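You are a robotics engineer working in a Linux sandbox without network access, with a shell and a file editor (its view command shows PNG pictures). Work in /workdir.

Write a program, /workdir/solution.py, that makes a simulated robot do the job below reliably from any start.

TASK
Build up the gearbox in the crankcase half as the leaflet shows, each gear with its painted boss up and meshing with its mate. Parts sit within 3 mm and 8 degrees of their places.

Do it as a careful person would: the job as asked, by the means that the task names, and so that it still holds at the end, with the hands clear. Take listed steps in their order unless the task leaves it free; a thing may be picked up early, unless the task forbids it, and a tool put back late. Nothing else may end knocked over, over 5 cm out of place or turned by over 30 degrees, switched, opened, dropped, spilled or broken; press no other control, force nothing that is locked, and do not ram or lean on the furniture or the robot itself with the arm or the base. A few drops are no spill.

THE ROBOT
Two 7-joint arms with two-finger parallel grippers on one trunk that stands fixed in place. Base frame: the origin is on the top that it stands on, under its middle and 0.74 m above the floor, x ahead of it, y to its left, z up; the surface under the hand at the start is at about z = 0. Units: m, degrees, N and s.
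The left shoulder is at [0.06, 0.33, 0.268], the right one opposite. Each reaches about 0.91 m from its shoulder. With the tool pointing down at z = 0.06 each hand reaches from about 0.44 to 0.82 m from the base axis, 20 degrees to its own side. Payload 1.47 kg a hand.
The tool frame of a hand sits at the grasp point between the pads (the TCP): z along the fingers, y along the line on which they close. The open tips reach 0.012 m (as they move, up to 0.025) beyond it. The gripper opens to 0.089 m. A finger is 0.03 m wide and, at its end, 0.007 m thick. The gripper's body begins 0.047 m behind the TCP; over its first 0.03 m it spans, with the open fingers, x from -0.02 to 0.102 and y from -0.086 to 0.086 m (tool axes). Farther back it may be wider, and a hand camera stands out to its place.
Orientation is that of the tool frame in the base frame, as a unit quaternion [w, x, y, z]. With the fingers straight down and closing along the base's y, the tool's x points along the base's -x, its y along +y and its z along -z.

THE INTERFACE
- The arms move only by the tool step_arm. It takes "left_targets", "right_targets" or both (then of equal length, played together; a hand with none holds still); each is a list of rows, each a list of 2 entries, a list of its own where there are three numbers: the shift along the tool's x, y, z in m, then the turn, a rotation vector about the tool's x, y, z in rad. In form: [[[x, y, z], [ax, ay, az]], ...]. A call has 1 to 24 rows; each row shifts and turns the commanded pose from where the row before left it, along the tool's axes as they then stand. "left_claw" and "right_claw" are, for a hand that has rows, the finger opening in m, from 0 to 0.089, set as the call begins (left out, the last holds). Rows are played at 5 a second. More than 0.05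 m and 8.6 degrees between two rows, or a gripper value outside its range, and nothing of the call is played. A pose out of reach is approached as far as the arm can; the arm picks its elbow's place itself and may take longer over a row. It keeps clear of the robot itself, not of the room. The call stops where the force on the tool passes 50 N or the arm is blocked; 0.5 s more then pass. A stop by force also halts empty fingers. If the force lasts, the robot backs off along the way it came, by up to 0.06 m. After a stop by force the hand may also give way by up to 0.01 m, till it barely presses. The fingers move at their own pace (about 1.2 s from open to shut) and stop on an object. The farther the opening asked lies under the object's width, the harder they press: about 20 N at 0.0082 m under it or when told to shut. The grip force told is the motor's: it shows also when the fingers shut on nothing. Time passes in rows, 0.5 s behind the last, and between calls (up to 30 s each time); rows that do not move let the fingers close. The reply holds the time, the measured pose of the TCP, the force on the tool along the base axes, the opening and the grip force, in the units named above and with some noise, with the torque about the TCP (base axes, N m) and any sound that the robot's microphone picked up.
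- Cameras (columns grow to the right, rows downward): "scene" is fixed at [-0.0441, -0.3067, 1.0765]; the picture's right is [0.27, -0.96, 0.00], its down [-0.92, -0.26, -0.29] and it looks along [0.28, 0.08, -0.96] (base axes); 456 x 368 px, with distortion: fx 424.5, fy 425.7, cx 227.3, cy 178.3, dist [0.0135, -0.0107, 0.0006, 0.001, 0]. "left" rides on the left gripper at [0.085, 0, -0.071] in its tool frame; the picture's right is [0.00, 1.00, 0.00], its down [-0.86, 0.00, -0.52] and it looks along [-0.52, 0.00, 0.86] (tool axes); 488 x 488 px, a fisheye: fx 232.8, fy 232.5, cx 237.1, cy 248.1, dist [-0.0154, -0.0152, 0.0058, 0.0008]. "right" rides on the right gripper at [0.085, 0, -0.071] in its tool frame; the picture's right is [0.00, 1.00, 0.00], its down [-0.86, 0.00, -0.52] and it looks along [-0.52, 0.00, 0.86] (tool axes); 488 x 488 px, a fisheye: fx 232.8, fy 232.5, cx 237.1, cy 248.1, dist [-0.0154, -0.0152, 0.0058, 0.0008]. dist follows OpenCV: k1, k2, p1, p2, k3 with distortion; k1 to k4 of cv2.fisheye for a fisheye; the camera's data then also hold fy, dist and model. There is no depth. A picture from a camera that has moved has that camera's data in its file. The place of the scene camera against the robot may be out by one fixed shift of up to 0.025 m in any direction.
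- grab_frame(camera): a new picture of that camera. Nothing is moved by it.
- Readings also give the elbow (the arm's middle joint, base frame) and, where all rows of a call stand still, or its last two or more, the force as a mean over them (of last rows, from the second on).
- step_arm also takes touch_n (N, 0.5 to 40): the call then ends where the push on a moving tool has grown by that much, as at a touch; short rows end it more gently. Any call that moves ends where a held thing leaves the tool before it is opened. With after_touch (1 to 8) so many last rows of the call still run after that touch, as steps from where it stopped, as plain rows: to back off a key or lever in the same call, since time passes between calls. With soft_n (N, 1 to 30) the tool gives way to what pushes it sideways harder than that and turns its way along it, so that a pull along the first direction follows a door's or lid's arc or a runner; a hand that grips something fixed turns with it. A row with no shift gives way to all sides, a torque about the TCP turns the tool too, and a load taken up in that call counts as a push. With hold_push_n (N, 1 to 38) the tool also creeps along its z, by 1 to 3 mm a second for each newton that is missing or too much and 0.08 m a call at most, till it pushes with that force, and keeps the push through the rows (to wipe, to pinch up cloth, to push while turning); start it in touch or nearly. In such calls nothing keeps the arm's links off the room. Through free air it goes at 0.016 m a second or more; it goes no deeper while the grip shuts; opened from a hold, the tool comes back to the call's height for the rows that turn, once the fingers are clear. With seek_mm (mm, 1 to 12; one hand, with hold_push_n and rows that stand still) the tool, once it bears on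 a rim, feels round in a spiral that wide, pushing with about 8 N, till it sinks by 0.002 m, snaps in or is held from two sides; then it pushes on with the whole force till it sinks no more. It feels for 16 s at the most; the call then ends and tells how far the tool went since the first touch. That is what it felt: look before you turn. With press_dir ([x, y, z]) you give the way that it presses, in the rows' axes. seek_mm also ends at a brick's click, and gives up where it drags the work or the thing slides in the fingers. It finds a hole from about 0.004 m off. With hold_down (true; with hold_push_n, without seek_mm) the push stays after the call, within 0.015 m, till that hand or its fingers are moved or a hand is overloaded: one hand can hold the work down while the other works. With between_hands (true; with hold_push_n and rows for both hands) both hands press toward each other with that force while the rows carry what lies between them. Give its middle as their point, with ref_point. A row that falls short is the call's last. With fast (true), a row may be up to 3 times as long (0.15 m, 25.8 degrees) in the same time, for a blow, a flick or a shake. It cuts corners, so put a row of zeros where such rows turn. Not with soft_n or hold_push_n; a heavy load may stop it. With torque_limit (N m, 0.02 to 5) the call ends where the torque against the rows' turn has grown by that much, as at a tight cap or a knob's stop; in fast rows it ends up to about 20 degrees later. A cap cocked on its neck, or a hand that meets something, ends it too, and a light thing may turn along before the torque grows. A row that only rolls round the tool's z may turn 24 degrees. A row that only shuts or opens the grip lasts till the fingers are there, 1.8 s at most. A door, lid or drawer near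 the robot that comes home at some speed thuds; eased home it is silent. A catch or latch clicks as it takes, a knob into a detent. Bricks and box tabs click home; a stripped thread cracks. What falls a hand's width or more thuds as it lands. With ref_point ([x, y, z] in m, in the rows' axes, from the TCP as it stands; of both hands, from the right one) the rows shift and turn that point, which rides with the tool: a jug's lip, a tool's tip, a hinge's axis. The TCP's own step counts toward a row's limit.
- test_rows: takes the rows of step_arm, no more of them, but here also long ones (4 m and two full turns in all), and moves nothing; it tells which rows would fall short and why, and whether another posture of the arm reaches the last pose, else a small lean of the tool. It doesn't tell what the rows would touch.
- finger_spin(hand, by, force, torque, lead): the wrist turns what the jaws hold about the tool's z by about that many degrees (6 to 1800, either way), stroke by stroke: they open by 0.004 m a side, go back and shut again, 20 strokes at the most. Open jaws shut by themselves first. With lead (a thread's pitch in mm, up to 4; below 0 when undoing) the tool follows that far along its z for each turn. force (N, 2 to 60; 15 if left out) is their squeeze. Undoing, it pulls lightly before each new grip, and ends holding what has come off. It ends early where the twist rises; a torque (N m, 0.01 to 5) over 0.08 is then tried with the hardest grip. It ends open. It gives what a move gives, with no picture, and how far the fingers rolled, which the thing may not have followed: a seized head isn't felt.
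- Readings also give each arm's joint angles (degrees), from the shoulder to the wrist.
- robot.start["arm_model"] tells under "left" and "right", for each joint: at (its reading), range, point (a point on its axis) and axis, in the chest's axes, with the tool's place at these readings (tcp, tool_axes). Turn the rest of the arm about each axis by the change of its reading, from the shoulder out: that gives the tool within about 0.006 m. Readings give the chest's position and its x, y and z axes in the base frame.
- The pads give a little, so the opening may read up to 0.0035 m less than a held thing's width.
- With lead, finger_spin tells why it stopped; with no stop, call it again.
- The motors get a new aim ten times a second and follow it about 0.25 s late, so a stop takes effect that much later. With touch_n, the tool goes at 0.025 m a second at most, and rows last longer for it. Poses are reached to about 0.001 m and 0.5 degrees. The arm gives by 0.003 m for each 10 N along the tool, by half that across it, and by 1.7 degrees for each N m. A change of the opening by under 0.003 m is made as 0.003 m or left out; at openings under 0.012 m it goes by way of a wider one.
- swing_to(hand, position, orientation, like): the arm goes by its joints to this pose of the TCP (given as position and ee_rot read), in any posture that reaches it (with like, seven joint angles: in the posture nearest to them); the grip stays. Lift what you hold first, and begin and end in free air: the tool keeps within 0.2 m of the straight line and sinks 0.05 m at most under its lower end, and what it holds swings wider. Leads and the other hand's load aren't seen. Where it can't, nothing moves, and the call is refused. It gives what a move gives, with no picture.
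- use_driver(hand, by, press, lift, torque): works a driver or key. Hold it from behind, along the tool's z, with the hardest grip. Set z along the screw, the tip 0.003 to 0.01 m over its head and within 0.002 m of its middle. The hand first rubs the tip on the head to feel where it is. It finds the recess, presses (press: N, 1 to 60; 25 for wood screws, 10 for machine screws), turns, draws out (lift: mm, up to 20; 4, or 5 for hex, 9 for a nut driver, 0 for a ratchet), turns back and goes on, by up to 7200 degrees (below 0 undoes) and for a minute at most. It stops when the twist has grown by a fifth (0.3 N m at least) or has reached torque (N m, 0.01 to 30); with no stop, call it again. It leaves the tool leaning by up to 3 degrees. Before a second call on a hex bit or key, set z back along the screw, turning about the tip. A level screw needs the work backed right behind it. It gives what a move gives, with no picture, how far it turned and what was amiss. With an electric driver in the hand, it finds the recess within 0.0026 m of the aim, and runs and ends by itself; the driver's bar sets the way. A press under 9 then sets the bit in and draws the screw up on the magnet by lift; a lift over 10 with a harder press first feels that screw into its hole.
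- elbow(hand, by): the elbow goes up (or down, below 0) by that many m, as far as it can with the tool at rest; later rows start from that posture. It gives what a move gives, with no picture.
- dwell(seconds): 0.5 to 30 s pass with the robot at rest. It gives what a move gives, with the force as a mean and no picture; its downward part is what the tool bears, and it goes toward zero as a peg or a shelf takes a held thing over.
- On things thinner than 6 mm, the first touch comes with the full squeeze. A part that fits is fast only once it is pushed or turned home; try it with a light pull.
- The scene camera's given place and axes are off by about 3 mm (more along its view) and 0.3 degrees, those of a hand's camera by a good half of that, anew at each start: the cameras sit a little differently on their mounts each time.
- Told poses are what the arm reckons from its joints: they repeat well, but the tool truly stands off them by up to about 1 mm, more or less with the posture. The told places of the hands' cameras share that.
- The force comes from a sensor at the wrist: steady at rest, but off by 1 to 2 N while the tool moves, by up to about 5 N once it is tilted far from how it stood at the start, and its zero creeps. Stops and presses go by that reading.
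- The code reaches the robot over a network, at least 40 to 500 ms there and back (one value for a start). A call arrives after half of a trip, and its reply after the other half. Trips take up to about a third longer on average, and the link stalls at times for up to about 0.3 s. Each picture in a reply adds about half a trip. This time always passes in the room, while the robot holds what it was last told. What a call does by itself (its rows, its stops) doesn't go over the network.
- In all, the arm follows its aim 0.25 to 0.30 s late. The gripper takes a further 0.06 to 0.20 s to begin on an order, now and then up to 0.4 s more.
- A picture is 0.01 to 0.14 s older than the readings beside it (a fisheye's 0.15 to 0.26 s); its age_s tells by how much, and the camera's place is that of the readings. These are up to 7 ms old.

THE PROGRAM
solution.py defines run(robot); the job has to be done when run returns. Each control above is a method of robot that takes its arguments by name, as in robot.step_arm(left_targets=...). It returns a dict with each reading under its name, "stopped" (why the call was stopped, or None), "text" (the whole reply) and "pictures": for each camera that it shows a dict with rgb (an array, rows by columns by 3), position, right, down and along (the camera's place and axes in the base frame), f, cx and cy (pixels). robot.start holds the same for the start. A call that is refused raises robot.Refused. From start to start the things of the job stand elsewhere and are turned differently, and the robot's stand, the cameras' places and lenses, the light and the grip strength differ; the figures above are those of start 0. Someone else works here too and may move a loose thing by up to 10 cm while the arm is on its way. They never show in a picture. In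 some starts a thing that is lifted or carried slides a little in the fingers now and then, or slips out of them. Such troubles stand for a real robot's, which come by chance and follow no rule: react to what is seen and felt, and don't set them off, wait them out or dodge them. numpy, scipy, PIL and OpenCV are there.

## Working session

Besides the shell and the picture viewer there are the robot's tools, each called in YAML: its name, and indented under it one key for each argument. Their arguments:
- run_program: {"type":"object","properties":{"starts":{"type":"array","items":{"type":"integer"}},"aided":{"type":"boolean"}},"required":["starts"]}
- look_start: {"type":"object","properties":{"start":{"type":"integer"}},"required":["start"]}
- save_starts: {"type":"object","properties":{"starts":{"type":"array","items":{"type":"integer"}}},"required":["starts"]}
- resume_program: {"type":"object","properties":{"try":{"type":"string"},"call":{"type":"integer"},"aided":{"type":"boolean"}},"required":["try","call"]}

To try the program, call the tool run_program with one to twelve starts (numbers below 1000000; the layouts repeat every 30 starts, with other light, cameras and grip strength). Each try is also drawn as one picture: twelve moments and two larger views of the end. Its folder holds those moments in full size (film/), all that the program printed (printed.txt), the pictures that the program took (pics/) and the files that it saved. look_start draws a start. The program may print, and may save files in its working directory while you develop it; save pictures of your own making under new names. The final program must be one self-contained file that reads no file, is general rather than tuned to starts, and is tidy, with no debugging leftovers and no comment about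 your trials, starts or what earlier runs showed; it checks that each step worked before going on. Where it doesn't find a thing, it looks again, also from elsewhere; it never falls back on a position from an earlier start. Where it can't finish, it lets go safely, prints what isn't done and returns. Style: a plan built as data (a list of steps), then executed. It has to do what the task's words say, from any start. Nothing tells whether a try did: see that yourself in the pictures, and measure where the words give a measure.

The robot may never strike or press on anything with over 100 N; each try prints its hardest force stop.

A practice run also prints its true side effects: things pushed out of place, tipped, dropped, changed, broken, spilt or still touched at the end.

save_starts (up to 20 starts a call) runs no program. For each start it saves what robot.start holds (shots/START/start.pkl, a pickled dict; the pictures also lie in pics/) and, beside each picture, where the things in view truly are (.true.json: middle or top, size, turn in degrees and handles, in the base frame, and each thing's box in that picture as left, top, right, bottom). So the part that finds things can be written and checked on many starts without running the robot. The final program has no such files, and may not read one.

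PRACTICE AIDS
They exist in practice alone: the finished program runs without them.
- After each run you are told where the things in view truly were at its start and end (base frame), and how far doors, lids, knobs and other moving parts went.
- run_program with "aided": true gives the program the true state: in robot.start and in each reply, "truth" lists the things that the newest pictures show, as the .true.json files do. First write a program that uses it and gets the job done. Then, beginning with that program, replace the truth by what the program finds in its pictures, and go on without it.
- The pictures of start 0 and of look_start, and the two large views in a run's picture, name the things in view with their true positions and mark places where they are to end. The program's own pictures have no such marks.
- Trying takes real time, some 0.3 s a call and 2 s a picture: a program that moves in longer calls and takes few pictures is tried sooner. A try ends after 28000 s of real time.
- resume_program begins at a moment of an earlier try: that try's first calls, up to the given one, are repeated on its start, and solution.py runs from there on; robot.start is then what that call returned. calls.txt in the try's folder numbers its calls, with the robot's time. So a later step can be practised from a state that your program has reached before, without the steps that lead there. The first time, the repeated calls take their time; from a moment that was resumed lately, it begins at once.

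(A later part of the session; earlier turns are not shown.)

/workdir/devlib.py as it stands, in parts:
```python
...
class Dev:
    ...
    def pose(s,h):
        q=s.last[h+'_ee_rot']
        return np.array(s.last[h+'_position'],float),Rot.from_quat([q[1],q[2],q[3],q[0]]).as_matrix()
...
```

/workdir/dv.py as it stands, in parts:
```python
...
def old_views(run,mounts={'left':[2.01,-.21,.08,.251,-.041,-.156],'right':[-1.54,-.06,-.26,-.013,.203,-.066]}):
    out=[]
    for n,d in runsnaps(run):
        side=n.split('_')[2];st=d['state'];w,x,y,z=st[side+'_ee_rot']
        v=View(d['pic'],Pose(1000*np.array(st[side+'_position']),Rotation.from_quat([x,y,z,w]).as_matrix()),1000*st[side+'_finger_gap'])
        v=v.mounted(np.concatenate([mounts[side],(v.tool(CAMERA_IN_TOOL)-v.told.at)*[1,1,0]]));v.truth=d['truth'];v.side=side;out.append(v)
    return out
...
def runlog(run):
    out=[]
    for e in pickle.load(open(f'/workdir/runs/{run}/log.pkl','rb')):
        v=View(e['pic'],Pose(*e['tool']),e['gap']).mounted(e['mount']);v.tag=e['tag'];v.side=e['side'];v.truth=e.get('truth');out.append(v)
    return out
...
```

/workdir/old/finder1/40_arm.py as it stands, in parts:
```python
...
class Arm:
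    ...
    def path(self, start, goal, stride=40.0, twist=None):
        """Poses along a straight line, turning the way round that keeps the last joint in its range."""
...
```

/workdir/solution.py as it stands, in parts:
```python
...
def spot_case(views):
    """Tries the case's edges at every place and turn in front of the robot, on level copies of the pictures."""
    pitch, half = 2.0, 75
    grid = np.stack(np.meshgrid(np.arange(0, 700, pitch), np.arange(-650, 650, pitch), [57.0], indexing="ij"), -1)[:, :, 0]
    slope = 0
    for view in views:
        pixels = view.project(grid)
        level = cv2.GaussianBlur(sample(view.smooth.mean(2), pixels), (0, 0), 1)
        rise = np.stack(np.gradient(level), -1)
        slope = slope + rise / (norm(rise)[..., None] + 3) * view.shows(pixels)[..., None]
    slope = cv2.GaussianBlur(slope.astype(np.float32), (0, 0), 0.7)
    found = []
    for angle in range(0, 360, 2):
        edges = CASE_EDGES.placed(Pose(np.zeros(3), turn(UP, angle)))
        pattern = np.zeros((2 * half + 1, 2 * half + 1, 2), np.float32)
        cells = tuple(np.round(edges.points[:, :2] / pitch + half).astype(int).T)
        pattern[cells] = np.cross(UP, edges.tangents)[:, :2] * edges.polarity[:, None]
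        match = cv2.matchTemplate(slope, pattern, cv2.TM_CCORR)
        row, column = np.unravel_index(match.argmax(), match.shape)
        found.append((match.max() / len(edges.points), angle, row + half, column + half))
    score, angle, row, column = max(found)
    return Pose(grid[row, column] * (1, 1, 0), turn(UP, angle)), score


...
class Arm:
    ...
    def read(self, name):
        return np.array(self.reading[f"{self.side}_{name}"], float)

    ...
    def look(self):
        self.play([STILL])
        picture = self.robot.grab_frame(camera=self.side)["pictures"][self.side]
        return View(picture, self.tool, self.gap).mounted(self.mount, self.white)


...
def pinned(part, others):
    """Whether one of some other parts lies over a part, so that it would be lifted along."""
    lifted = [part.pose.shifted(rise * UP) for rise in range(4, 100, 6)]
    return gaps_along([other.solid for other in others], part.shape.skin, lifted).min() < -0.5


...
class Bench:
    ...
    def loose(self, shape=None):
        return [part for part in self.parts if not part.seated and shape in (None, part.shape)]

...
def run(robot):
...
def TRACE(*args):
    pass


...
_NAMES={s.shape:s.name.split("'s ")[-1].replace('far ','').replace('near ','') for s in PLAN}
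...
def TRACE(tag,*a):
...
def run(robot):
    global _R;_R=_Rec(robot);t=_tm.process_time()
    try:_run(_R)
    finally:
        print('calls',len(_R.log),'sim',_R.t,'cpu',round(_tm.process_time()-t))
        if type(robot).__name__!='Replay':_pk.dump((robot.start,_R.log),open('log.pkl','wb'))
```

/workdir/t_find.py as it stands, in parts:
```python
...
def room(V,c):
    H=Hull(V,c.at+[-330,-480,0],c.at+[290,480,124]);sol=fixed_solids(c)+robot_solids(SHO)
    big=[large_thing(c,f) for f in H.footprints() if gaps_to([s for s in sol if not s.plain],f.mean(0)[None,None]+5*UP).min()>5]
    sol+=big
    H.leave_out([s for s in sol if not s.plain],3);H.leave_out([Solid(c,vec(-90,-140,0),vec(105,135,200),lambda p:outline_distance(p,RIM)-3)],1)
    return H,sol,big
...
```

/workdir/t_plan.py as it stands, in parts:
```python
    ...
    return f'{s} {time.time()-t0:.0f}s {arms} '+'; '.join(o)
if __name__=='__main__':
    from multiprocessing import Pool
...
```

run_program:
  starts: [13,15,24,2]
  aided: true

```text
start 13: the program ran to its end; ended at 1204 s after 691 calls; force stops 0; side effects: none; picture: runs/017_start13/film.png
truly, at the start (base frame, m): shaft bearing middle [0.112, 0.152, 0.006], turned -165.0 degrees; shaft bearing middle [0.203, -0.152, 0.018], turned -27.0 degrees; main shaft middle [0.428, 0.025, 0.064], turned -78.0 degrees; lay shaft middle [0.461, 0.085, 0.065], turned -90.0 degrees; white marked lay gear middle [0.448, -0.38, 0.02], turned -90.0 degrees; red marked main gear middle [0.383, 0.035, 0.02], turned -90.0 degrees; red marked lay gear middle [0.488, -0.504, 0.02], turned -24.0 degrees; yellow marked main gear middle [0.366, 0.104, 0.02], turned 48.0 degrees; yellow marked lay gear middle [0.344, -0.363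, 0.02], turned 58.0 degrees; blue marked main gear middle [0.337, 0.192, 0.02], turned 77.0 degrees; blue marked lay gear middle [0.358, -0.475, 0.02], turned -90.0 degrees; thrust washer middle [0.298, 0.04, 0.021], turned -90.0 degrees; thrust washer middle [0.298, 0.1, 0.021], turned -90.0 degrees; shift drum middle [0.518, 0.181, 0.046], turned 76.0 degrees; kick start spindle middle [0.407, 0.188, 0.056], turned 127.0 degrees; oil strainer middle [0.243, -0.38, 0.029], turned -90.0 degrees
truly, at the end (base frame, m): shaft bearing middle [0.369, -0.153, 0.056], turned -160.0 degrees; main shaft middle [0.369, -0.153, 0.09], turned -89.0 degrees; lay shaft middle [0.369, -0.195, 0.09], turned -115.0 degrees; white marked lay gear middle [0.369, -0.195, 0.071], turned 9.0 degrees; red marked main gear middle [0.369, -0.153, 0.087], turned -65.0 degrees; red marked lay gear middle [0.369, -0.195, 0.087], turned 45.0 degrees; yellow marked main gear middle [0.369, -0.153, 0.103], turned 28.0 degrees; yellow marked lay gear middle [0.369, -0.195, 0.103], turned 151.0 degrees; blue marked main gear middle [0.369, -0.153, 0.119], turned 3.0 degrees; blue marked lay gear middle [0.369, -0.195, 0.119], turned 34.0 degrees; thrust washer middle [0.369, -0.153, 0.128], turned -101.0 degrees; thrust washer middle [0.369, -0.195, 0.128], turned -74.0 degrees; shift drum middle [0.452, -0.162, 0.074], turned 90.0 degrees; kick start spindle middle [0.357, -0.253, 0.082], turned 102.0 degrees; oil strainer middle [0.373, 0.071, 0.015], turned 0.0 degrees; hollow dowel middle [0.295, -0.261, 0.06], turned -55.0 degrees
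=   [611 t1052] carry oil strainer seat right cost 1.4 grip 25,0,False at [ 448. -380.   29.] tilt 0 twist -83>-34
  [617 t1064] inspect [-0.34  0.59  0.  ] tilt 0.0 score 0.85 true d[-0.42  0.4   0.  ] tilt 0 foot 12
  [624 t1073] closed gap 43.9 force 22.5
  [628 t1081] held [ 0.39  0.   31.  ] > [0.3  0.12 0.57] tilt 6.1 agr 0.50 sc 0.77 true d[ 0.6  -0.35  4.33] tilt 0 foot 64
  [628 t1081] case [-0.12 -0.23  0.  ] 0.34
  [633 t1087] down left 24.1 [-0.4 -0.1  0.9] [-0.26  0.03]
    ! 634 stopped in row 6 (right hand): it sank and bears again, or is held from two sides; the commanded pose is now the measured one
  [634 t1094] seek left 12.4 [0.1 0.8 0.5] [ 2.5  -0.19]
  [635 t1095] on left 11.8 [ 0.1  1.  -1. ] [ 2.5  -0.29]
  [636 t1097] push left 10.8 [-3.1 -1.1  7.2] [2.41 0.02]
  [640 t1102] held [ 0.69  0.12 31.57] > [-0.04  0.17 -0.19] tilt 0.8 agr 0.55 sc 0.77 true d[ 0.32 -0.74  4.03] tilt 6 foot 66
  [640 t1102] case [-0.13  0.01  0.  ] 0.29
  [645 t1108] down left 24.4 [-0.5 -0.4  1.3] [ 0.56 -0.87]
    ! 646 stopped in row 6 (right hand): it sank and bears again, or is held from two sides; the commanded pose is now the measured one
  [646 t1116] seek left 14.2 [-0.1  0.8  0.3] [ 2.46 -0.49]
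  [647 t1118] on left 13.1 [-0.2  0.9 -1.1] [ 2.36 -0.39]
  [648 t1120] push left 12.3 [-3.6 -1.2  7.1] [ 2.66 -0.09]
  [652 t1125] held [ 0.64  0.3  31.38] > [-0.17  0.18  0.49] tilt 0.4 agr 0.57 sc 0.79 true d[0.52 0.11 3.41] tilt 6 foot 65
  [652 t1125] case [ 0.11 -0.06  0.  ] 0.27
  [657 t1131] down left 23.7 [-0.1  0.2  0.3] [ 0.66 -0.5 ]
    ! 658 stopped in row 6 (right hand): it sank and bears again, or is held from two sides; the commanded pose is now the measured one
  [658 t1136] seek left 13.9 [-0.1  0.8  0.2] [ 2.06 -0.6 ]
  [659 t1138] on left 13.7 [0.  0.7 0.2] [ 2.06 -0.5 ]
  [660 t1140] push left 13.1 [-3.3 -1.   7.1] [ 2.07 -0.6 ]
oil strainer: it does not go in
  [664 t1148] held [ 0.47  0.48 31.87] > [ 0.63 -0.04  0.11] tilt 1.2 agr 0.51 sc 0.75 true d[0.15 0.74 4.05] tilt 6 foot 28
==   [671 t1156] carry oil strainer seat right cost 1.3 grip 25,0,False at [373.  55.  29.] tilt 0 twist 39>-34
  [674 t1162] review oil strainer 0.44/0.85
oil strainer: something has been moved
  [689] locate oil strainer 0.84 [372.  70.  14.] t90
oil strainer: no grip on it is in reach
oil strainer: no grip on it is in reach
oil strainer: no grip on it is in reach
oil strainer: no grip on it is in reach
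Not done: oil strainer
calls 691 sim 1204.3 cpu 43

start 15: the program ran to its end; ended at 284 s after 143 calls; force stops 0; side effects: none; picture: runs/017_start15/film.png
truly, at the start (base frame, m): shaft bearing middle [0.144, 0.215, 0.006], turned 118.0 degrees; shaft bearing middle [0.199, 0.132, 0.018], turned 1.0 degrees; main shaft middle [0.461, 0.235, 0.065], turned -90.0 degrees; lay shaft middle [0.462, 0.285, 0.065], turned -90.0 degrees; white marked lay gear middle [0.448, -0.18, 0.02], turned -90.0 degrees; red marked main gear middle [0.396, 0.237, 0.02], turned 71.0 degrees; red marked lay gear middle [0.463, -0.328, 0.02], turned -121.0 degrees; yellow marked main gear middle [0.405, 0.295, 0.02], turned -64.0 degrees; yellow marked lay gear middle [0.303, -0.136, 0.02], turned -73.0 degrees; blue marked main gear middle [0.383, 0.385, 0.02], turned -90.0 degrees; blue marked lay gear middle [0.335, -0.267, 0.02], turned 5.0 degrees; thrust washer middle [0.298, 0.24, 0.021], turned -90.0 degrees; thrust washer middle [0.298, 0.3, 0.021], turned -90.0 degrees; shift drum middle [0.513, 0.296, 0.046], turned -21.0 degrees; kick start spindle middle [0.311, 0.366, 0.056], turned 3.0 degrees; oil strainer middle [0.243, -0.18, 0.029], turned -90.0 degrees
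truly, at the end (base frame, m): shaft bearing middle [0.369, 0.005, 0.056], turned 123.0 degrees; shaft bearing middle [0.369, 0.047, 0.056], turned 20.0 degrees; main shaft middle [0.369, 0.047, 0.09], turned -119.0 degrees; lay shaft middle [0.462, 0.285, 0.065], turned -90.0 degrees; white marked lay gear middle [0.448, -0.18, 0.02], turned -90.0 degrees; red marked main gear middle [0.396, 0.237, 0.02], turned 71.0 degrees; red marked lay gear middle [0.463, -0.328, 0.02], turned -121.0 degrees; yellow marked main gear middle [0.405, 0.295, 0.02], turned -64.0 degrees; yellow marked lay gear middle [0.303, -0.136, 0.02], turned -73.0 degrees; blue marked main gear middle [0.383, 0.385, 0.02], turned -90.0 degrees; blue marked lay gear middle [0.335, -0.267, 0.02], turned 5.0 degrees; thrust washer middle [0.298, 0.24, 0.021], turned -90.0 degrees; thrust washer middle [0.298, 0.3, 0.021], turned -90.0 degrees; shift drum middle [0.513, 0.296, 0.046], turned -21.0 degrees; kick start spindle middle [0.311, 0.366, 0.056], turned 3.0 degrees; oil strainer middle [0.243, -0.18, 0.029], turned -90.0 degrees
 [57 t132] inspect [-0.69 -0.53  0.  ] tilt 0.0 score 0.86 true d[-0.18 -0.53 -0.5 ] tilt 0 foot 12
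  [64 t142] closed gap 34.7 force 23.8
  [68 t148] held [-0.29  0.   26.  ] > [ 0.03 -0.03 -0.33] tilt 0.1 agr 0.58 sc 0.66 true d[ 0.23 -0.16 -0.06] tilt 0 foot 76
  [68 t148] case [-0.18  0.17  0.  ] 0.61
  [73 t154] down left 5.4 [-0.1 -0.4 -0.4] [-0.61  0.19]
    ! 74 stopped in row 6 (right hand): it sank and bears again, or is held from two sides; the commanded pose is now the measured one
  [74 t157] seek left 0.0 [-0.1 -0.4  0.6] [-0.74  0.  ]
  [75 t159] push left -0.6 [-4.2 -4.7 14. ] [0.02 0.55]
  [80 t165] confirm [-0.13  0.26  0.47] tilt 0.9 sc 0.75 true d[-0.06 -0.23 -0.5 ] tilt 0 foot 50
==   [81 t165] carry bearing seat right cost 3.3 grip 7,0,False at [145. 216.   5.] tilt 0 twist 3>43
  [87 t177] inspect [-0.57 -0.54  0.  ] tilt 0.0 score 0.84 true d[ 0.41  0.17 -0.5 ] tilt 0 foot 0
  [94 t187] closed gap 34.7 force 24.5
  [98 t194] held [-0.37 -0.   25.2 ] > [-0.4  -0.01  0.01] tilt 0.3 agr 0.58 sc 0.66 true d[-0.11 -0.61 -0.51] tilt 0 foot 76
  [98 t194] case [0.03 0.2  0.  ] 0.58
  [103 t201] down left 0.2 [-1.1 -0.8  0.2] [ 0.14 -0.19]
  [104 t203] push left -0.1 [-5.4 -5.4 13.4] [0.19 0.07]
  [109 t209] confirm [0.25 0.04 0.54] tilt 1.3 sc 0.76 true d[ 0.02 -0.2  -0.5 ] tilt 0 foot 50
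==   [112 t218] carry main shaft seat left cost 0.0 grip 72,0,False at [461. 234.  63.] tilt 0 twist 2>2
  [118 t231] inspect [ 0.05  0.77 -0.  ] tilt 0.0 score 0.79 true d[ 0.14 -0.47 -1.75] tilt 0 foot 13
  [125 t241] closed gap 15.0 force 23.6
  [129 t248] held [ 0.05 -0.   45.95] > [ 0.67  0.14 -0.06] tilt 0.6 agr 0.46 sc 0.45 true d[-0.1  -0.22 -0.99] tilt 0 foot 82
  [129 t248] case [-0.09 -0.04  0.  ] 0.73
  [134 t255] down left -1.4 [-0.2 -0.6 -1.6] [0.02 0.28]
  [135 t257] push left -1.5 [-1.7  0.4  6.5] [ 1.07 -0.9 ]
  [140 t263] confirm [-0.1   0.09 -0.87] tilt 0.4 sc 0.57 true d[ 0.03 -0.44 -0.05] tilt 0 foot 38
lay shaft: no grip on it is in reach
lay shaft: no grip on it is in reach
lay shaft: no grip on it is in reach
lay shaft: no grip on it is in reach
lay shaft: no grip on it is in reach
lay shaft: no grip on it is in reach
lay shaft: no grip on it is in reach
Not done: lay shaft, white lay gear, red main gear, red lay gear, yellow main gear, yellow lay gear, blue main gear, blue lay gear, main shaft's thrust washer, lay shaft's thrust washer, shift drum, kick start spindle, far dowel, near dowel, oil strainer
calls 143 sim 284.3 cpu 39

start 24: the program ran to its end; ended at 1699 s after 1104 calls; force stops 0; side effects: none; picture: runs/017_start24/film.png
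truly, at the start (base frame, m): shaft bearing middle [0.236, 0.456, 0.018], turned -73.0 degrees; shaft bearing middle [0.22, 0.353, 0.018], turned 165.0 degrees; main shaft middle [0.461, 0.335, 0.065], turned -90.0 degrees; lay shaft middle [0.462, 0.385, 0.065], turned -90.0 degrees; white marked lay gear middle [0.448, -0.08, 0.02], turned -90.0 degrees; red marked main gear middle [0.383, 0.335, 0.02], turned -90.0 degrees; red marked lay gear middle [0.425, -0.202, 0.02], turned 138.0 degrees; yellow marked main gear middle [0.383, 0.41, 0.02], turned -90.0 degrees; yellow marked lay gear middle [0.358, -0.08, 0.02], turned -90.0 degrees; blue marked main gear middle [0.331, 0.485, 0.02], turned -114.0 degrees; blue marked lay gear middle [0.333, -0.152, 0.02], turned 131.0 degrees; thrust washer middle [0.298, 0.34, 0.021], turned -90.0 degrees; thrust washer middle [0.298, 0.4, 0.021], turned -90.0 degrees; shift drum middle [0.505, 0.389, 0.046], turned 106.0 degrees; kick start spindle middle [0.321, 0.396, 0.056], turned -83.0 degrees; oil strainer middle [0.243, -0.08, 0.029], turned -90.0 degrees
truly, at the end (base frame, m): shaft bearing middle [0.37, 0.146, 0.056], turned 162.0 degrees; main shaft middle [0.369, 0.146, 0.09], turned -109.0 degrees; lay shaft middle [0.369, 0.104, 0.09], turned -148.0 degrees; white marked lay gear middle [0.369, 0.104, 0.071], turned -120.0 degrees; red marked main gear middle [0.369, 0.147, 0.087], turned -163.0 degrees; red marked lay gear middle [0.369, 0.104, 0.087], turned -167.0 degrees; yellow marked lay gear middle [0.369, 0.104, 0.103], turned -148.0 degrees; blue marked main gear middle [0.369, 0.147, 0.119], turned -171.0 degrees; blue marked lay gear middle [0.369, 0.104, 0.119], turned 158.0 degrees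; thrust washer middle [0.369, 0.104, 0.128], turned 95.0 degrees; thrust washer middle [0.369, 0.147, 0.128], turned 123.0 degrees; shift drum middle [0.451, 0.119, 0.074], turned 72.0 degrees; kick start spindle middle [0.358, 0.047, 0.082], turned -167.0 degrees; oil strainer middle [0.329, -0.066, 0.029], turned -180.0 degrees; hollow dowel middle [0.444, 0.234, 0.06], turned -168.0 degrees; hollow dowel middle [0.294, 0.038, 0.06], turned -57.0 degrees
.83 true d[0.42 0.55 1.75] tilt 1 foot 68
  [1028 t1576] case [-0.78 -0.41  0.  ] 0.36
  [1033 t1581] down left 20.1 [ 0.9 -0.2 -0.9] [-1.12 -0.66]
    ! 1034 stopped in row 6 (left hand): it sank and bears again, or is held from two sides; the commanded pose is now the measured one
  [1034 t1584] seek left 7.6 [ 1.1 -0.1 -0.1] [-0.02 -0.28]
  [1035 t1586] push left 7.5 [-0.9  1.8  4.7] [ 0.18 -0.48]
oil strainer: it does not go in
  [1039 t1593] held [ 0.07  0.05 30.37] > [ 0.6  -0.03  0.23] tilt 0.2 agr 0.52 sc 0.79 true d[-0.31 -1.13  1.93] tilt 1 foot 30
==   [1046 t1600] carry oil strainer seat left cost 1.2 grip 25,0,False at [239.  70.  29.] tilt 0 twist -34>37
  [1052 t1610] inspect [-0.93  0.09  0.  ] tilt 0.0 score 0.83 true d[ 0.1  -0.29  0.  ] tilt 0 foot 12
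  [1058 t1617] closed gap 44.1 force 27.8
  [1062 t1624] held [-0.66 -0.   31.5 ] > [-0.48 -0.04 -0.88] tilt 1.1 agr 0.75 sc 0.83 true d[0.23 0.16 1.08] tilt 0 foot 70
  [1062 t1624] case [-1.03 -0.46  0.  ] 0.36
  [1067 t1629] down left 19.2 [ 0.7  0.  -1.1] [-1.1   0.11]
    ! 1068 stopped in row 6 (left hand): it sank and bears again, or is held from two sides; the commanded pose is now the measured one
  [1068 t1632] seek left 7.0 [ 0.5  0.1 -0.3] [-0.88 -0.27]
  [1069 t1634] push left 6.9 [-1.7  2.7  7.8] [-0.67 -0.37]
  [1073 t1638] held [-1.15 -0.04 30.62] > [0.13 0.02 0.17] tilt 0.3 agr 0.71 sc 0.82 true d[-0.39  0.54  0.3 ] tilt 1 foot 69
  [1073 t1638] case [-0.72 -0.42  0.  ] 0.35
  [1078 t1643] down left 18.7 [ 1.4  0.3 -2. ] [-1.17 -0.18]
    ! 1079 stopped in row 6 (left hand): it sank and bears again, or is held from two sides; the commanded pose is now the measured one
  [1079 t1657] seek left 6.7 [ 1.   0.4 -0.4] [-1.03 -0.1 ]
  [1080 t1659] push left 6.6 [-1.7  2.9  7.6] [-0.73 -0.2 ]
  [1084 t1663] held [-1.02 -0.02 30.79] > [-0.12  0.07  0.06] tilt 0.2 agr 0.71 sc 0.80 true d[-0.02 -0.05  0.63] tilt 1 foot 69
  [1084 t1663] case [-0.61 -0.66  0.  ] 0.37
  [1089 t1668] down left 20.4 [ 0.7 -0.5 -0.3] [ 0.06 -1.23]
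    ! 1090 stopped in row 6 (left hand): it sank and bears again, or is held from two sides; the commanded pose is now the measured one
  [1090 t1673] seek left 6.6 [ 0.4  0.5 -0.6] [-0.93  0.03]
  [1091 t1675] push left 6.4 [-2.2  3.3  7.2] [-0.52 -0.36]
oil strainer: it does not go in
  [1095 t1682] held [-1.14  0.05 30.85] > [-0.1   0.26  0.3 ] tilt 0.4 agr 0.58 sc 0.83 true d[0.37 0.45 0.13] tilt 1 foot 31
Not done: oil strainer
calls 1104 sim 1698.8 cpu 66

start 2: the program ran to its end; ended at 1320 s after 797 calls; force stops 0; side effects: none; picture: runs/017_start2/film.png
truly, at the start (base frame, m): shaft bearing middle [0.196, -0.018, 0.018], turned 24.0 degrees; shaft bearing middle [0.241, 0.333, 0.018], turned 20.0 degrees; main shaft middle [0.398, 0.381, 0.064], turned 65.0 degrees; lay shaft middle [0.462, 0.285, 0.065], turned -90.0 degrees; white marked lay gear middle [0.446, -0.159, 0.02], turned -30.0 degrees; red marked main gear middle [0.425, 0.22, 0.02], turned 89.0 degrees; red marked lay gear middle [0.511, -0.303, 0.016], turned 118.0 degrees; yellow marked main gear middle [0.379, 0.305, 0.02], turned -80.0 degrees; yellow marked lay gear middle [0.347, -0.186, 0.02], turned -147.0 degrees; blue marked main gear middle [0.311, 0.394, 0.02], turned -20.0 degrees; blue marked lay gear middle [0.414, -0.306, 0.02], turned 168.0 degrees; thrust washer middle [0.298, 0.24, 0.021], turned -90.0 degrees; thrust washer middle [0.298, 0.3, 0.021], turned -90.0 degrees; shift drum middle [0.321, 0.246, 0.058], turned 86.0 degrees; kick start spindle middle [0.389, 0.362, 0.026], turned -108.0 degrees; oil strainer middle [0.243, -0.18, 0.029], turned -90.0 degrees
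truly, at the end (base frame, m): shaft bearing middle [0.369, 0.047, 0.056], turned 49.0 degrees; main shaft middle [0.347, 0.082, 0.051], turned 73.0 degrees; lay shaft middle [0.369, 0.005, 0.09], turned -126.0 degrees; white marked lay gear middle [0.369, 0.005, 0.071], turned 44.0 degrees; red marked main gear middle [0.372, 0.05, 0.069], turned 28.0 degrees; red marked lay gear middle [0.369, 0.005, 0.087], turned -156.0 degrees; yellow marked main gear middle [0.368, 0.093, 0.062], turned -111.0 degrees; yellow marked lay gear middle [0.369, 0.005, 0.103], turned -90.0 degrees; blue marked main gear middle [0.336, 0.047, 0.059], turned -107.0 degrees; blue marked lay gear middle [0.369, 0.005, 0.119], turned -98.0 degrees; thrust washer middle [0.369, 0.005, 0.128], turned -99.0 degrees; thrust washer middle [0.367, 0.048, 0.078], turned -88.0 degrees; shift drum middle [0.429, 0.029, 0.084], turned 83.0 degrees; kick start spindle middle [0.352, -0.053, 0.07], turned -57.0 degrees; oil strainer middle [0.313, 0.04, 0.053], turned -90.0 degrees; hollow dowel middle [0.444, 0.135, 0.06], turned -136.0 degrees
 foot 49
==   [690 t1148] carry dowel seat left cost 1.4 grip 12,0,False at [ 254. -111.   22.] tilt 0 twist 2>-3
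  [696 t1160] inspect [ 0.45 -0.09 -0.  ] tilt 0.0 score 0.78 
  [701 t1166] closed gap 9.5 force 27.1
  [705 t1174] held [-0.22  0.   27.2 ] > [-0.64 -0.23 -0.8 ] tilt 0.8 agr 0.51 sc 0.59 
  [705 t1174] case [-0.03 -0.05  0.  ] 0.29
  [710 t1179] down left 7.3 [ 0.2  0.4 -0.3] [0.83 0.11]
    ! 711 stopped in row 6 (left hand): it sank and bears again, or is held from two sides; the commanded pose is now the measured one
  [711 t1186] seek left 0.6 [0.1 0.3 0.1] [1.05 0.49]
  [712 t1188] push left 0.4 [-4.   2.   9.2] [1.16 0.34]
  [717 t1193] confirm [-0.04 -0.39  0.11] tilt 3.1 sc 0.51 
==   [719 t1200] carry dowel seat right cost 2.0 grip 12,0,False at [ 313. -326.   22.] tilt 0 twist 0>-89
  [725 t1210] inspect [-0.2   0.53 -0.  ] tilt 0.0 score 0.78 
  [732 t1218] closed gap 9.9 force 27.4
  [736 t1225] held [-0.24  0.   27.2 ] > [-0.1   0.12  0.03] tilt 1.3 agr 0.51 sc 0.76 
  [736 t1225] case [0.02 0.12 0.  ] 0.37
  [741 t1231] down left 1.0 [-0.9 -0.3  0.4] [ 0.43 -0.12]
  [742 t1233] push left 0.9 [-3.4 -2.9  7.8] [ 0.53 -0.12]
  [747 t1238] confirm [ 0.3  -0.44  0.92] tilt 0.7 sc 0.53 
==   [749 t1244] carry oil strainer seat left cost 1.4 grip 25,0,False at [ 242. -180.   29.] tilt 0 twist 70>49
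  [756 t1260] inspect [0.27 0.52 0.  ] tilt 0.0 score 0.82 true d[-0.23  0.31  0.  ] tilt 0 foot 12
  [762 t1268] closed gap 44.1 force 23.3
  [766 t1274] held [ 0.23 -0.   31.4 ] > [ 0.14 -0.19  0.37] tilt 0.2 agr 0.72 sc 0.80 true d[-0.79  0.39 -0.37] tilt 0 foot 70
  [766 t1274] case [ 0.26 -0.27  0.  ] 0.41
  [770 t1280] down left 5.8 [-0.7  0.8  1.3] [0.64 0.2 ]
  [771 t1282] push left 5.7 [-2.7  2.5  6.4] [ 0.65 -0.09]
  [775 t1286] held [ 0.38 -0.19 31.77] > [-0.24 -0.18 -0.01] tilt 0.9 agr 0.73 sc 0.81 true d[-0.82 -0.   -0.35] tilt 1 foot 70
  [775 t1286] case [ 0.23 -0.18  0.  ] 0.41
  [779 t1292] down left 5.9 [-0.9  0.9  1.5] [0.21 0.56]
  [780 t1294] push left 5.8 [-2.4  2.7  6.5] [0.61 0.17]
  [784 t1299] held [ 0.13 -0.36 31.75] > [-0.02  0.11 -0.24] tilt 0.2 agr 0.79 sc 0.80 true d[-0.57  0.65 -0.31] tilt 0 foot 69
  [784 t1299] case [ 0.16 -0.14  0.  ] 0.38
  [788 t1304] down left 3.8 [-0.9  0.9  1.5] [-0.78  0.54]
  [789 t1306] push left 4.0 [-2.1  2.3  6.2] [-0.18  0.24]
  [794 t1311] confirm [ 0.11 -0.63 -2.24] tilt 0.3 sc 0.51 true d[-0.22  0.14 -6.  ] tilt 0 foot 36
The gearbox is built up.
calls 797 sim 1319.7 cpu 57
```

```bash
cd /workdir; for s in 13 24 2; do echo "#### $s"; grep -v "^  \[.*\] \(case\|closed\|tip\|push\|inspect\)" runs/017_start$s/printed.txt | cut -c1-150 | awk -v s=$s '(s==13&&/drum seat/){p=1}(s==13&&/strainer seat/){p=0}(s==2&&/main shaft/&&/carry/){p=1}(s==2&&/red lay gear seat/){p=0}(s==2&&/drum seat/){p=1}(s==2&&/dowel seat/){p=0}(s==24&&/drum seat/){p=1}(s==24&&/spindle seat/){p=0}p'; done; ls runs/017_start2
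```

```text
#### 13
==   [415 t712] carry shift drum seat left cost 0.4 grip 58,0,False at [518. 180.  46.] tilt 0 twist 1>34
shift drum: the left arm fell short
  [434 t747] held [ 0.57  0.   36.2 ] > [-0.07  0.18  0.09] tilt 1.2 agr 0.29 sc 0.71 true d[-1.15 -0.07 -0.49] tilt 1 foot 31
==   [442 t763] carry shift drum seat right cost 0.0 grip 58,0,False at [373.  55.  58.] tilt 0 twist -1>-3
  [461 t798] held [ 0.02  0.   37.  ] > [-0.04  0.05  0.26] tilt 0.4 agr 0.08 sc 0.30 true d[-20.69  -7.1  -25.96] tilt 61 foot 102
  [466 t805] down left -2.8 [-0.1  0.  -2.7] [-0.12  1.3 ]
  [472 t813] confirm [2.4  0.01 4.83] tilt 3.6 sc 0.34 true d[-23.7   -9.14  10.  ] tilt 86 foot 51
==   [473 t813] carry kick start spindle seat right cost 0.4 grip 62,0,False at [407. 188.  56.] tilt 0 twist -5>6
  [490 t846] held [-0.13  0.   42.79] > [ 0.34 -0.2   0.52] tilt 2.6 agr 0.34 sc 0.52 true d[-0.45  0.53  3.69] tilt 0 foot 71
  [495 t852] down left 20.2 [ 0.2 -0.1 -2.1] [-0.29 -0.43]
  [496 t871] seek left 3.2 [ 1.7 -4.2  3.7] [-1.4   0.84]
  [502 t880] confirm [-2.43  0.28  0.73] tilt 2.2 sc 0.66 true d[-0.59 -0.43 -0.  ] tilt 0 foot 38
==   [503 t880] carry dowel seat right cost 1.4 grip 12,0,False at [ 399. -448.   22.] tilt 0 twist -3>-5
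  [520 t910] held [-0.39  0.   26.6 ] > [-0.52 -0.08 -0.74] tilt 0.6 agr 0.59 sc 0.53 
  [525 t917] down left 0.4 [-0.1  0.   0.5] [ 0.03 -0.  ]
  [531 t925] confirm [0.07 0.61 0.03] tilt 1.4 sc 0.51 
==   [532 t925] carry dowel seat right cost 2.5 grip 12,0,False at [ 255. -309.   22.] tilt 0 twist 4>-56
  [549 t954] held [-0.31  0.   26.9 ] > [0.1  0.06 0.27] tilt 0.1 agr 0.44 sc 0.60 
  [554 t961] down left -0.4 [-0.4 -0.1  0.6] [-0.13  0.63]
  [560 t969] confirm [ 0.69  0.85 -0.57] tilt 2.7 sc 0.53 
#### 24
==   [615 t941] carry shift drum seat left cost 0.0 grip 58,0,False at [505. 388.  46.] tilt 0 twist -5>9
  [632 t970] held [ 0.25 -0.   37.  ] > [-0.01  0.08 -0.51] tilt 0.5 agr 0.10 sc 0.40 true d[-16.8    6.42 -27.89] tilt 57 foot 107
  [637 t975] down left -2.5 [ 0.6 -0.2 -3.3] [-0.9 -0. ]
  [643 t982] confirm [ 1.42 -0.85  7.16] tilt 2.9 sc 0.34 true d[-22.14   8.31  10.  ] tilt 86 foot 51
#### 2
==   [132 t245] carry main shaft seat left cost 0.0 grip 72,0,False at [399. 381.  63.] tilt 0 twist 1>3
  [146 t271] held [-0.03  0.   45.95] > [0.53 0.01 0.9 ] tilt 0.5 agr 0.23 sc 0.28 true d[ 0.09 -0.3  18.55] tilt 1 foot 61
  [151 t277] down left 18.4 [-0.5 -0.3 -2.1] [1.15 0.31]
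  [152 t278] on left 18.5 [-0.4 -0.2 -2.4] [ 1.63 -0.26]
  [157 t284] held [ 0.5   0.01 46.85] > [0.04 0.16 0.  ] tilt 0.6 agr 0.26 sc 0.29 true d[ 0.16  0.48 18.95] tilt 1 foot 61
  [162 t290] down left 23.4 [ 0.2  0.3 -2. ] [ 0.72 -0.93]
  [163 t307] seek left 20.4 [2.2 0.5 3. ] [ 0.62 -3.77]
  [167 t312] held [ 0.54  0.18 46.85] > [ 0.08  0.05 -0.06] tilt 1.0 agr 0.30 sc 0.33 true d[ 3.51 -3.49 -1.69] tilt 8 foot 81
  [171 t316] down left 20.9 [-0.1  0.  -2.1] [ 0.68 -0.67]
  [172 t334] seek left 16.5 [-1.   0.7 -1.2] [0.9  2.52]
  [173 t335] on left 12.4 [ 0.   0.  -1.9] [3.36 0.76]
  [179 t342] confirm [ 2.07 -2.21 -3.03] tilt 3.2 sc 0.37 true d[ 12.93 -12.88   3.95] tilt 28 foot 32
==   [180 t342] carry lay shaft seat left cost 0.0 grip 72,0,False at [461. 285.  63.] tilt 0 twist -5>-3
  [194 t367] held [ 0.12  0.   46.15] > [-0.03 -0.1  -0.51] tilt 0.6 agr 0.46 sc 0.54 true d[-0.43  0.78 -1.14] tilt 1 foot 81
  [199 t375] down left -1.4 [0.2 0.3 0.4] [ 0.28 -0.23]
  [205 t382] confirm [-0.23  0.71 -0.23] tilt 0.9 sc 0.65 true d[ 0.06 -0.17 -0.05] tilt 0 foot 38
==   [208 t389] carry white lay gear seat right cost 0.4 grip 11,0,False at [ 446. -159.   20.] tilt 0 twist -4>43
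  [225 t417] held [ 0.69 -0.   28.2 ] > [ 0.07 -0.18 -0.57] tilt 0.3 agr 0.64 sc 0.84 true d[-0.38  0.34  0.87] tilt 0 foot 161
  [230 t426] down left 0.5 [-0.3  0.1 -2.1] [-0.31  0.5 ]
  [236 t432] confirm [-0.37 -0.16 -5.71] tilt 1.5 sc 0.57 true d[0.65 0.29 0.1 ] tilt 0 foot 63
==   [239 t440] carry red main gear seat left cost 1.0 grip 11,0,False at [425. 220.  20.] tilt 0 twist 20>-7
  [254 t464] held [ 0.04  0.   28.2 ] > [-0.33 -0.15  0.08] tilt 1.4 agr 0.57 sc 0.56 true d[-0.69  0.47 -0.78] tilt 0 foot 161
  [259 t470] down left 50.3 [ 0.2  0.1 -0.8] [ 0.33 -0.66]
  [260 t472] on left 47.4 [ 0.1  0.  -0.4] [ 0.53 -0.36]
  [261 t475] twist left 46.2 [ 0.4 -0.5  2.8] [ 0.26 -0.52]
  [262 t478] twist left 45.7 [ 0.5 -0.4  2.5] [ 0.55 -0.47]
  [263 t481] twist left 40.1 [ 0.   0.3 -0.9] [0.51 0.23]
  [264 t484] twist left 25.4 [ 0.   0.2 -0.6] [ 0.09 -0.04]
  [269 t492] held [-0.29 -0.15 28.28] > [ 0.03 -0.06 -0.11] tilt 0.9 agr 0.63 sc 0.49 true d[-0.75  0.48 -0.65] tilt 4 foot 161
  [274 t501] down left -2.5 [-0.6  0.3 -0.6] [0.65 0.17]
  [280 t508] confirm [ 0.48  0.04 -5.76] tilt 0.9 sc 0.38 true d[-1.95 -0.89 12.1 ] tilt 22 foot 59
==   [632 t1058] carry shift drum seat left cost 0.0 grip 58,0,False at [388. 240.  58.] tilt 0 twist -2>19
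  [649 t1087] held [ 0.05  0.   37.3 ] > [-0.2   0.21  0.18] tilt 0.5 agr 0.45 sc 0.55 true d[-0.86  0.49  0.42] tilt 1 foot 76
  [654 t1094] down left 0.0 [ 0.   0.6 -2.4] [ 0.5  -0.13]
  [660 t1102] confirm [0.23 0.14 1.03] tilt 0.5 sc 0.61 true d[ 0.03  0.14 -0.  ] tilt 0 foot 38
==   [661 t1102] carry kick start spindle seat left cost 4.7 grip 80,60,False at [393. 338.  26.] tilt 90 twist -35>-63
  [678 t1133] held [20.4  -0.   33.82] > [0.44 0.23 0.04] tilt 1.3 agr 0.27 sc 0.35 true d[-0.92 -0.35 -3.24] tilt 3 foot 82
  [683 t1140] down left 1.3 [-0.4 -1.   0.1] [-0.78 -0.54]
  [689 t1148] confirm [-0.64  0.72 -4.24] tilt 1.3 sc 0.34 true d[ 4.66 -0.25 12.  ] tilt 86 foot 49
calls.txt
film
film.png
log.pkl
pics
printed.txt
solution.py
```

View /workdir/runs/017_start2/film.png

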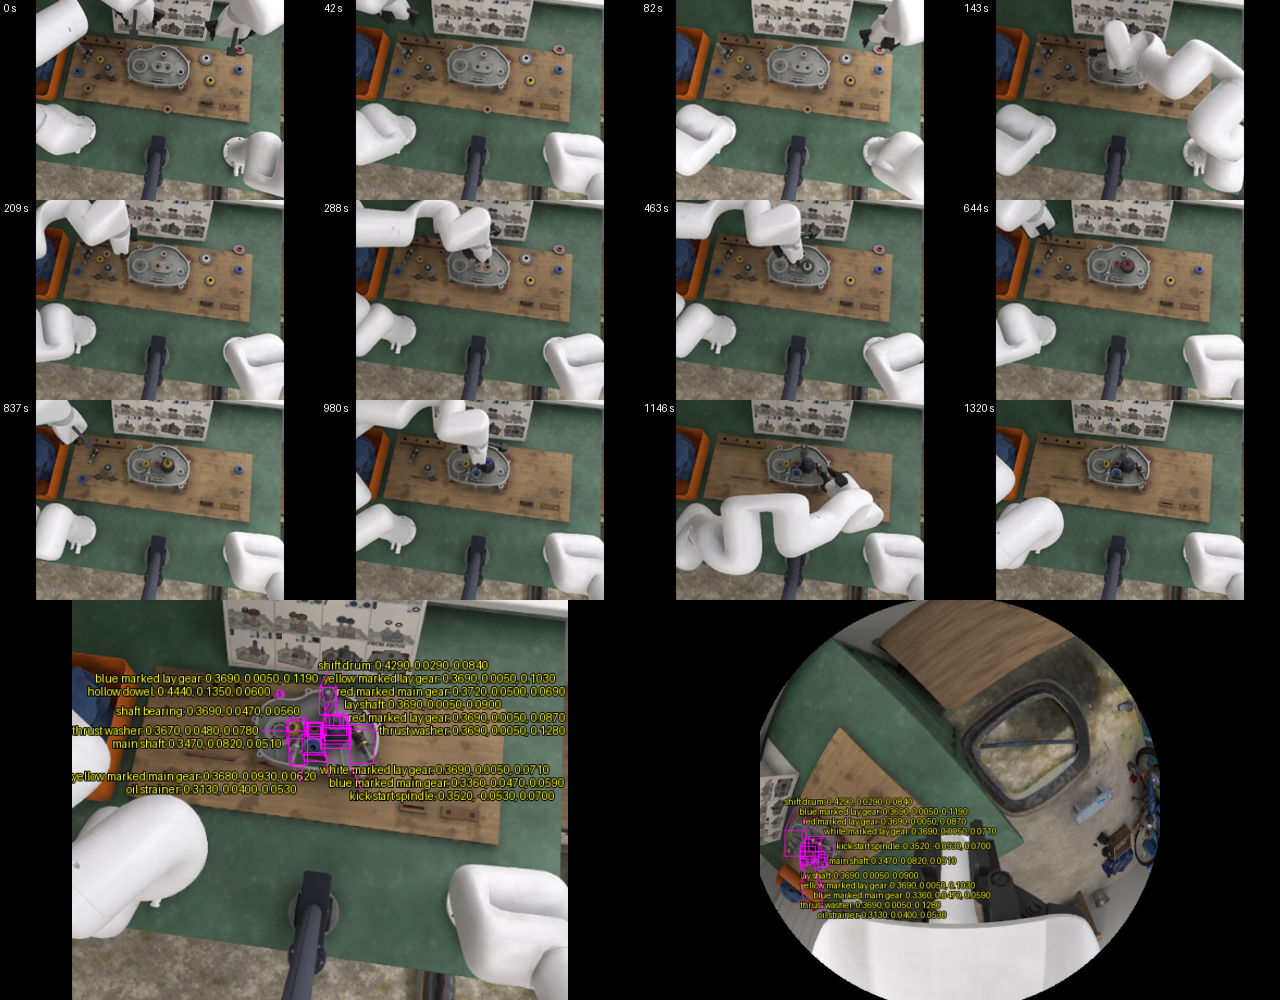

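```bash
cd /workdir; cat > rp.py <<'E'
"replay a run's own solution.py on its log; collect plain records of TRACE events -> runs/X/events.pkl"
import sys,pickle,numpy as np,io,contextlib,os,types
class Stop(Exception):pass
class Replay:
    class Refused(Exception):pass
    def __init__(s,run,upto=None):s.start,s.log=pickle.load(open(f'/workdir/runs/{run}/log.pkl','rb'))[:2];s.k=0;s.upto=upto or len(s.log)
    def __getattr__(s,n):
        def g(**k):
            if s.k>=s.upto:raise Stop
            m,kk,r=s.log[s.k];s.k+=1
            if m!=n:print('MISMATCH',s.k,m,n,file=sys.stderr);raise Stop
            if isinstance(r,str):raise s.Refused(r)
            return r
        return g
def load(run):
    m=types.ModuleType('sol');sys.modules['sol']=m
    exec(compile(open(f'/workdir/runs/{run}/solution.py').read(),f'/workdir/runs/{run}/solution.py','exec'),m.__dict__);return m
def replay(run,upto=None,hook=None,quiet=True):
    m=load(run);R=Replay(run,upto);old=m.TRACE
    def T(tag,*a):
        old(tag,*a)
        if hook:hook(m,R,tag,*a)
    m.TRACE=T
    with contextlib.redirect_stdout(io.StringIO() if quiet else sys.stdout):
        try:m.run(R)
        except Stop:pass
    return m
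P=lambda p:None if p is None else (p.at.copy(),p.axes.copy())
def events(run):
    f=f'/workdir/runs/{run}/events.pkl'
    if os.path.exists(f):return pickle.load(open(f,'rb'))
    out=[]
    def hook(m,R,tag,*a):
        F=m._F;b=F.bench
        if tag=='carry':hook.c=a[0]
        if tag not in('held','confirm','inspect'):return
        c=hook.c;ks=[k for k in range(R.k) if R.log[k][0]=='grab_frame'][-2:];V=[]
        for k in ks:
            side=R.log[k][1]['camera'];st=next(R.log[j][2] for j in range(k,-1,-1) if side+'_ee_rot' in R.log[j][2]);arm=[x for x in b.arms if x.side==side][0]
            V.append(dict(pic=R.log[k][2]['pictures'][side],truth=R.log[k][2].get('truth'),pos=st[side+'_position'],rot=st[side+'_ee_rot'],gap=st[side+'_finger_gap'],mount=arm.mount.copy(),white=arm.white.copy(),side=side))
        out.append(dict(run=run,k=R.k,tag=tag,views=V,i=b.parts.index(c.part),name=m._NAMES[c.part.shape],grip=(c.grip.width,c.grip.height,c.grip.tilt,c.grip.past,c.grip.cost,c.grip.camera_up),held=P(F.held),case=P(b.case),target=P(c.target),parts=[(P(p.pose),p.seated) for p in b.parts]))
    replay(run,hook=hook);pickle.dump(out,open(f,'wb'));return out
if __name__=='__main__':
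    from multiprocessing import Pool
    for r,e in zip(sys.argv[1:],Pool(2).map(events,sys.argv[1:],1)):print(r,len(e))
E
export OMP_NUM_THREADS=1 OPENBLAS_NUM_THREADS=1; time python rp.py 017_start2 017_start13 017_start24 017_start15; du -sh runs/017*; df -h /workdir | tail -1
python - <<'E'
import rp,numpy as np
np.set_printoptions(precision=2,suppress=True,linewidth=200)
m=rp.replay('017_start15');F=m._F;b=F.bench
p=b.parts[3];print(p.pose.at,p.pose.axis,p.score)
for q in b.parts:print(m._NAMES[q.shape],q.middle,q.pose.axis,round(q.score,2),q.seated)
print([ (s.low,s.high) for s in b.room[-2:]])
print(m.pinned(p,[o for o in b.loose() if o is not p]))
E
```

```text
017_start2 66
017_start13 63
017_start24 98
017_start15 9
165M	runs/017_start13
44M	runs/017_start15
202M	runs/017_start2
246M	runs/017_start24
/dev/vda        252G  3.0G   79G   4% /
[ 535.62 -145.34    9.7 ] [ 0.03 -1.   -0.  ] 0.571670635546103
bearing [368.94  46.77  55.5 ] [0. 0. 1.] 0.86 True
bearing [369.02   4.8   55.5 ] [0. 0. 1.] 0.84 True
main shaft [369.03  46.56  89.95] [0. 0. 1.] 0.79 True
lay shaft [ 537.16 -196.57    9.7 ] [ 0.03 -1.   -0.  ] 0.57 False
white lay gear [ 447.47 -180.61   20.1 ] [-0.  0.  1.] 0.87 False
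red main gear [396.67 236.29  20.1 ] [-0. -0.  1.] 0.74 False
red lay gear [ 462.71 -328.63   20.1 ] [ 0. -0.  1.] 0.85 False
yellow main gear [405.39 293.97  20.1 ] [-0.  0.  1.] 0.8 False
yellow lay gear [ 302.67 -136.39   20.1 ] [-0. -0.  1.] 0.86 False
blue main gear [383.86 384.36  20.1 ] [-0. -0.  1.] 0.79 False
blue lay gear [ 334.84 -267.42   20.1 ] [0. 0. 1.] 0.75 False
thrust washer [298.26 299.87  21.  ] [0. 0. 1.] 0.83 False
thrust washer [298.46 239.56  21.  ] [ 0. -0.  1.] 0.79 False
shift drum [513.3  294.93  46.  ] [0. 0. 1.] 0.75 False
kick start spindle [311.59 366.26  56.  ] [-0.  0.  1.] 0.69 False
dowel [ 386.72 -234.57   22.  ] [-0.  0.  1.] 0.65 False
dowel [ 242.93 -255.06   22.  ] [-0.  0. -1.] 0.62 False
oil strainer [ 242.71 -180.03   29.  ] [-0.  0.  1.] 0.81 False
[(array([121.53, 448.82,   0.  ]), array([465.97, 538.73,  90.  ])), (array([ 522.2 , -250.46,    0.  ]), array([835.8 , 182.41, 275.  ]))]
False
real	1m51.554s
user	3m28.356s
sys	0m3.075s
```

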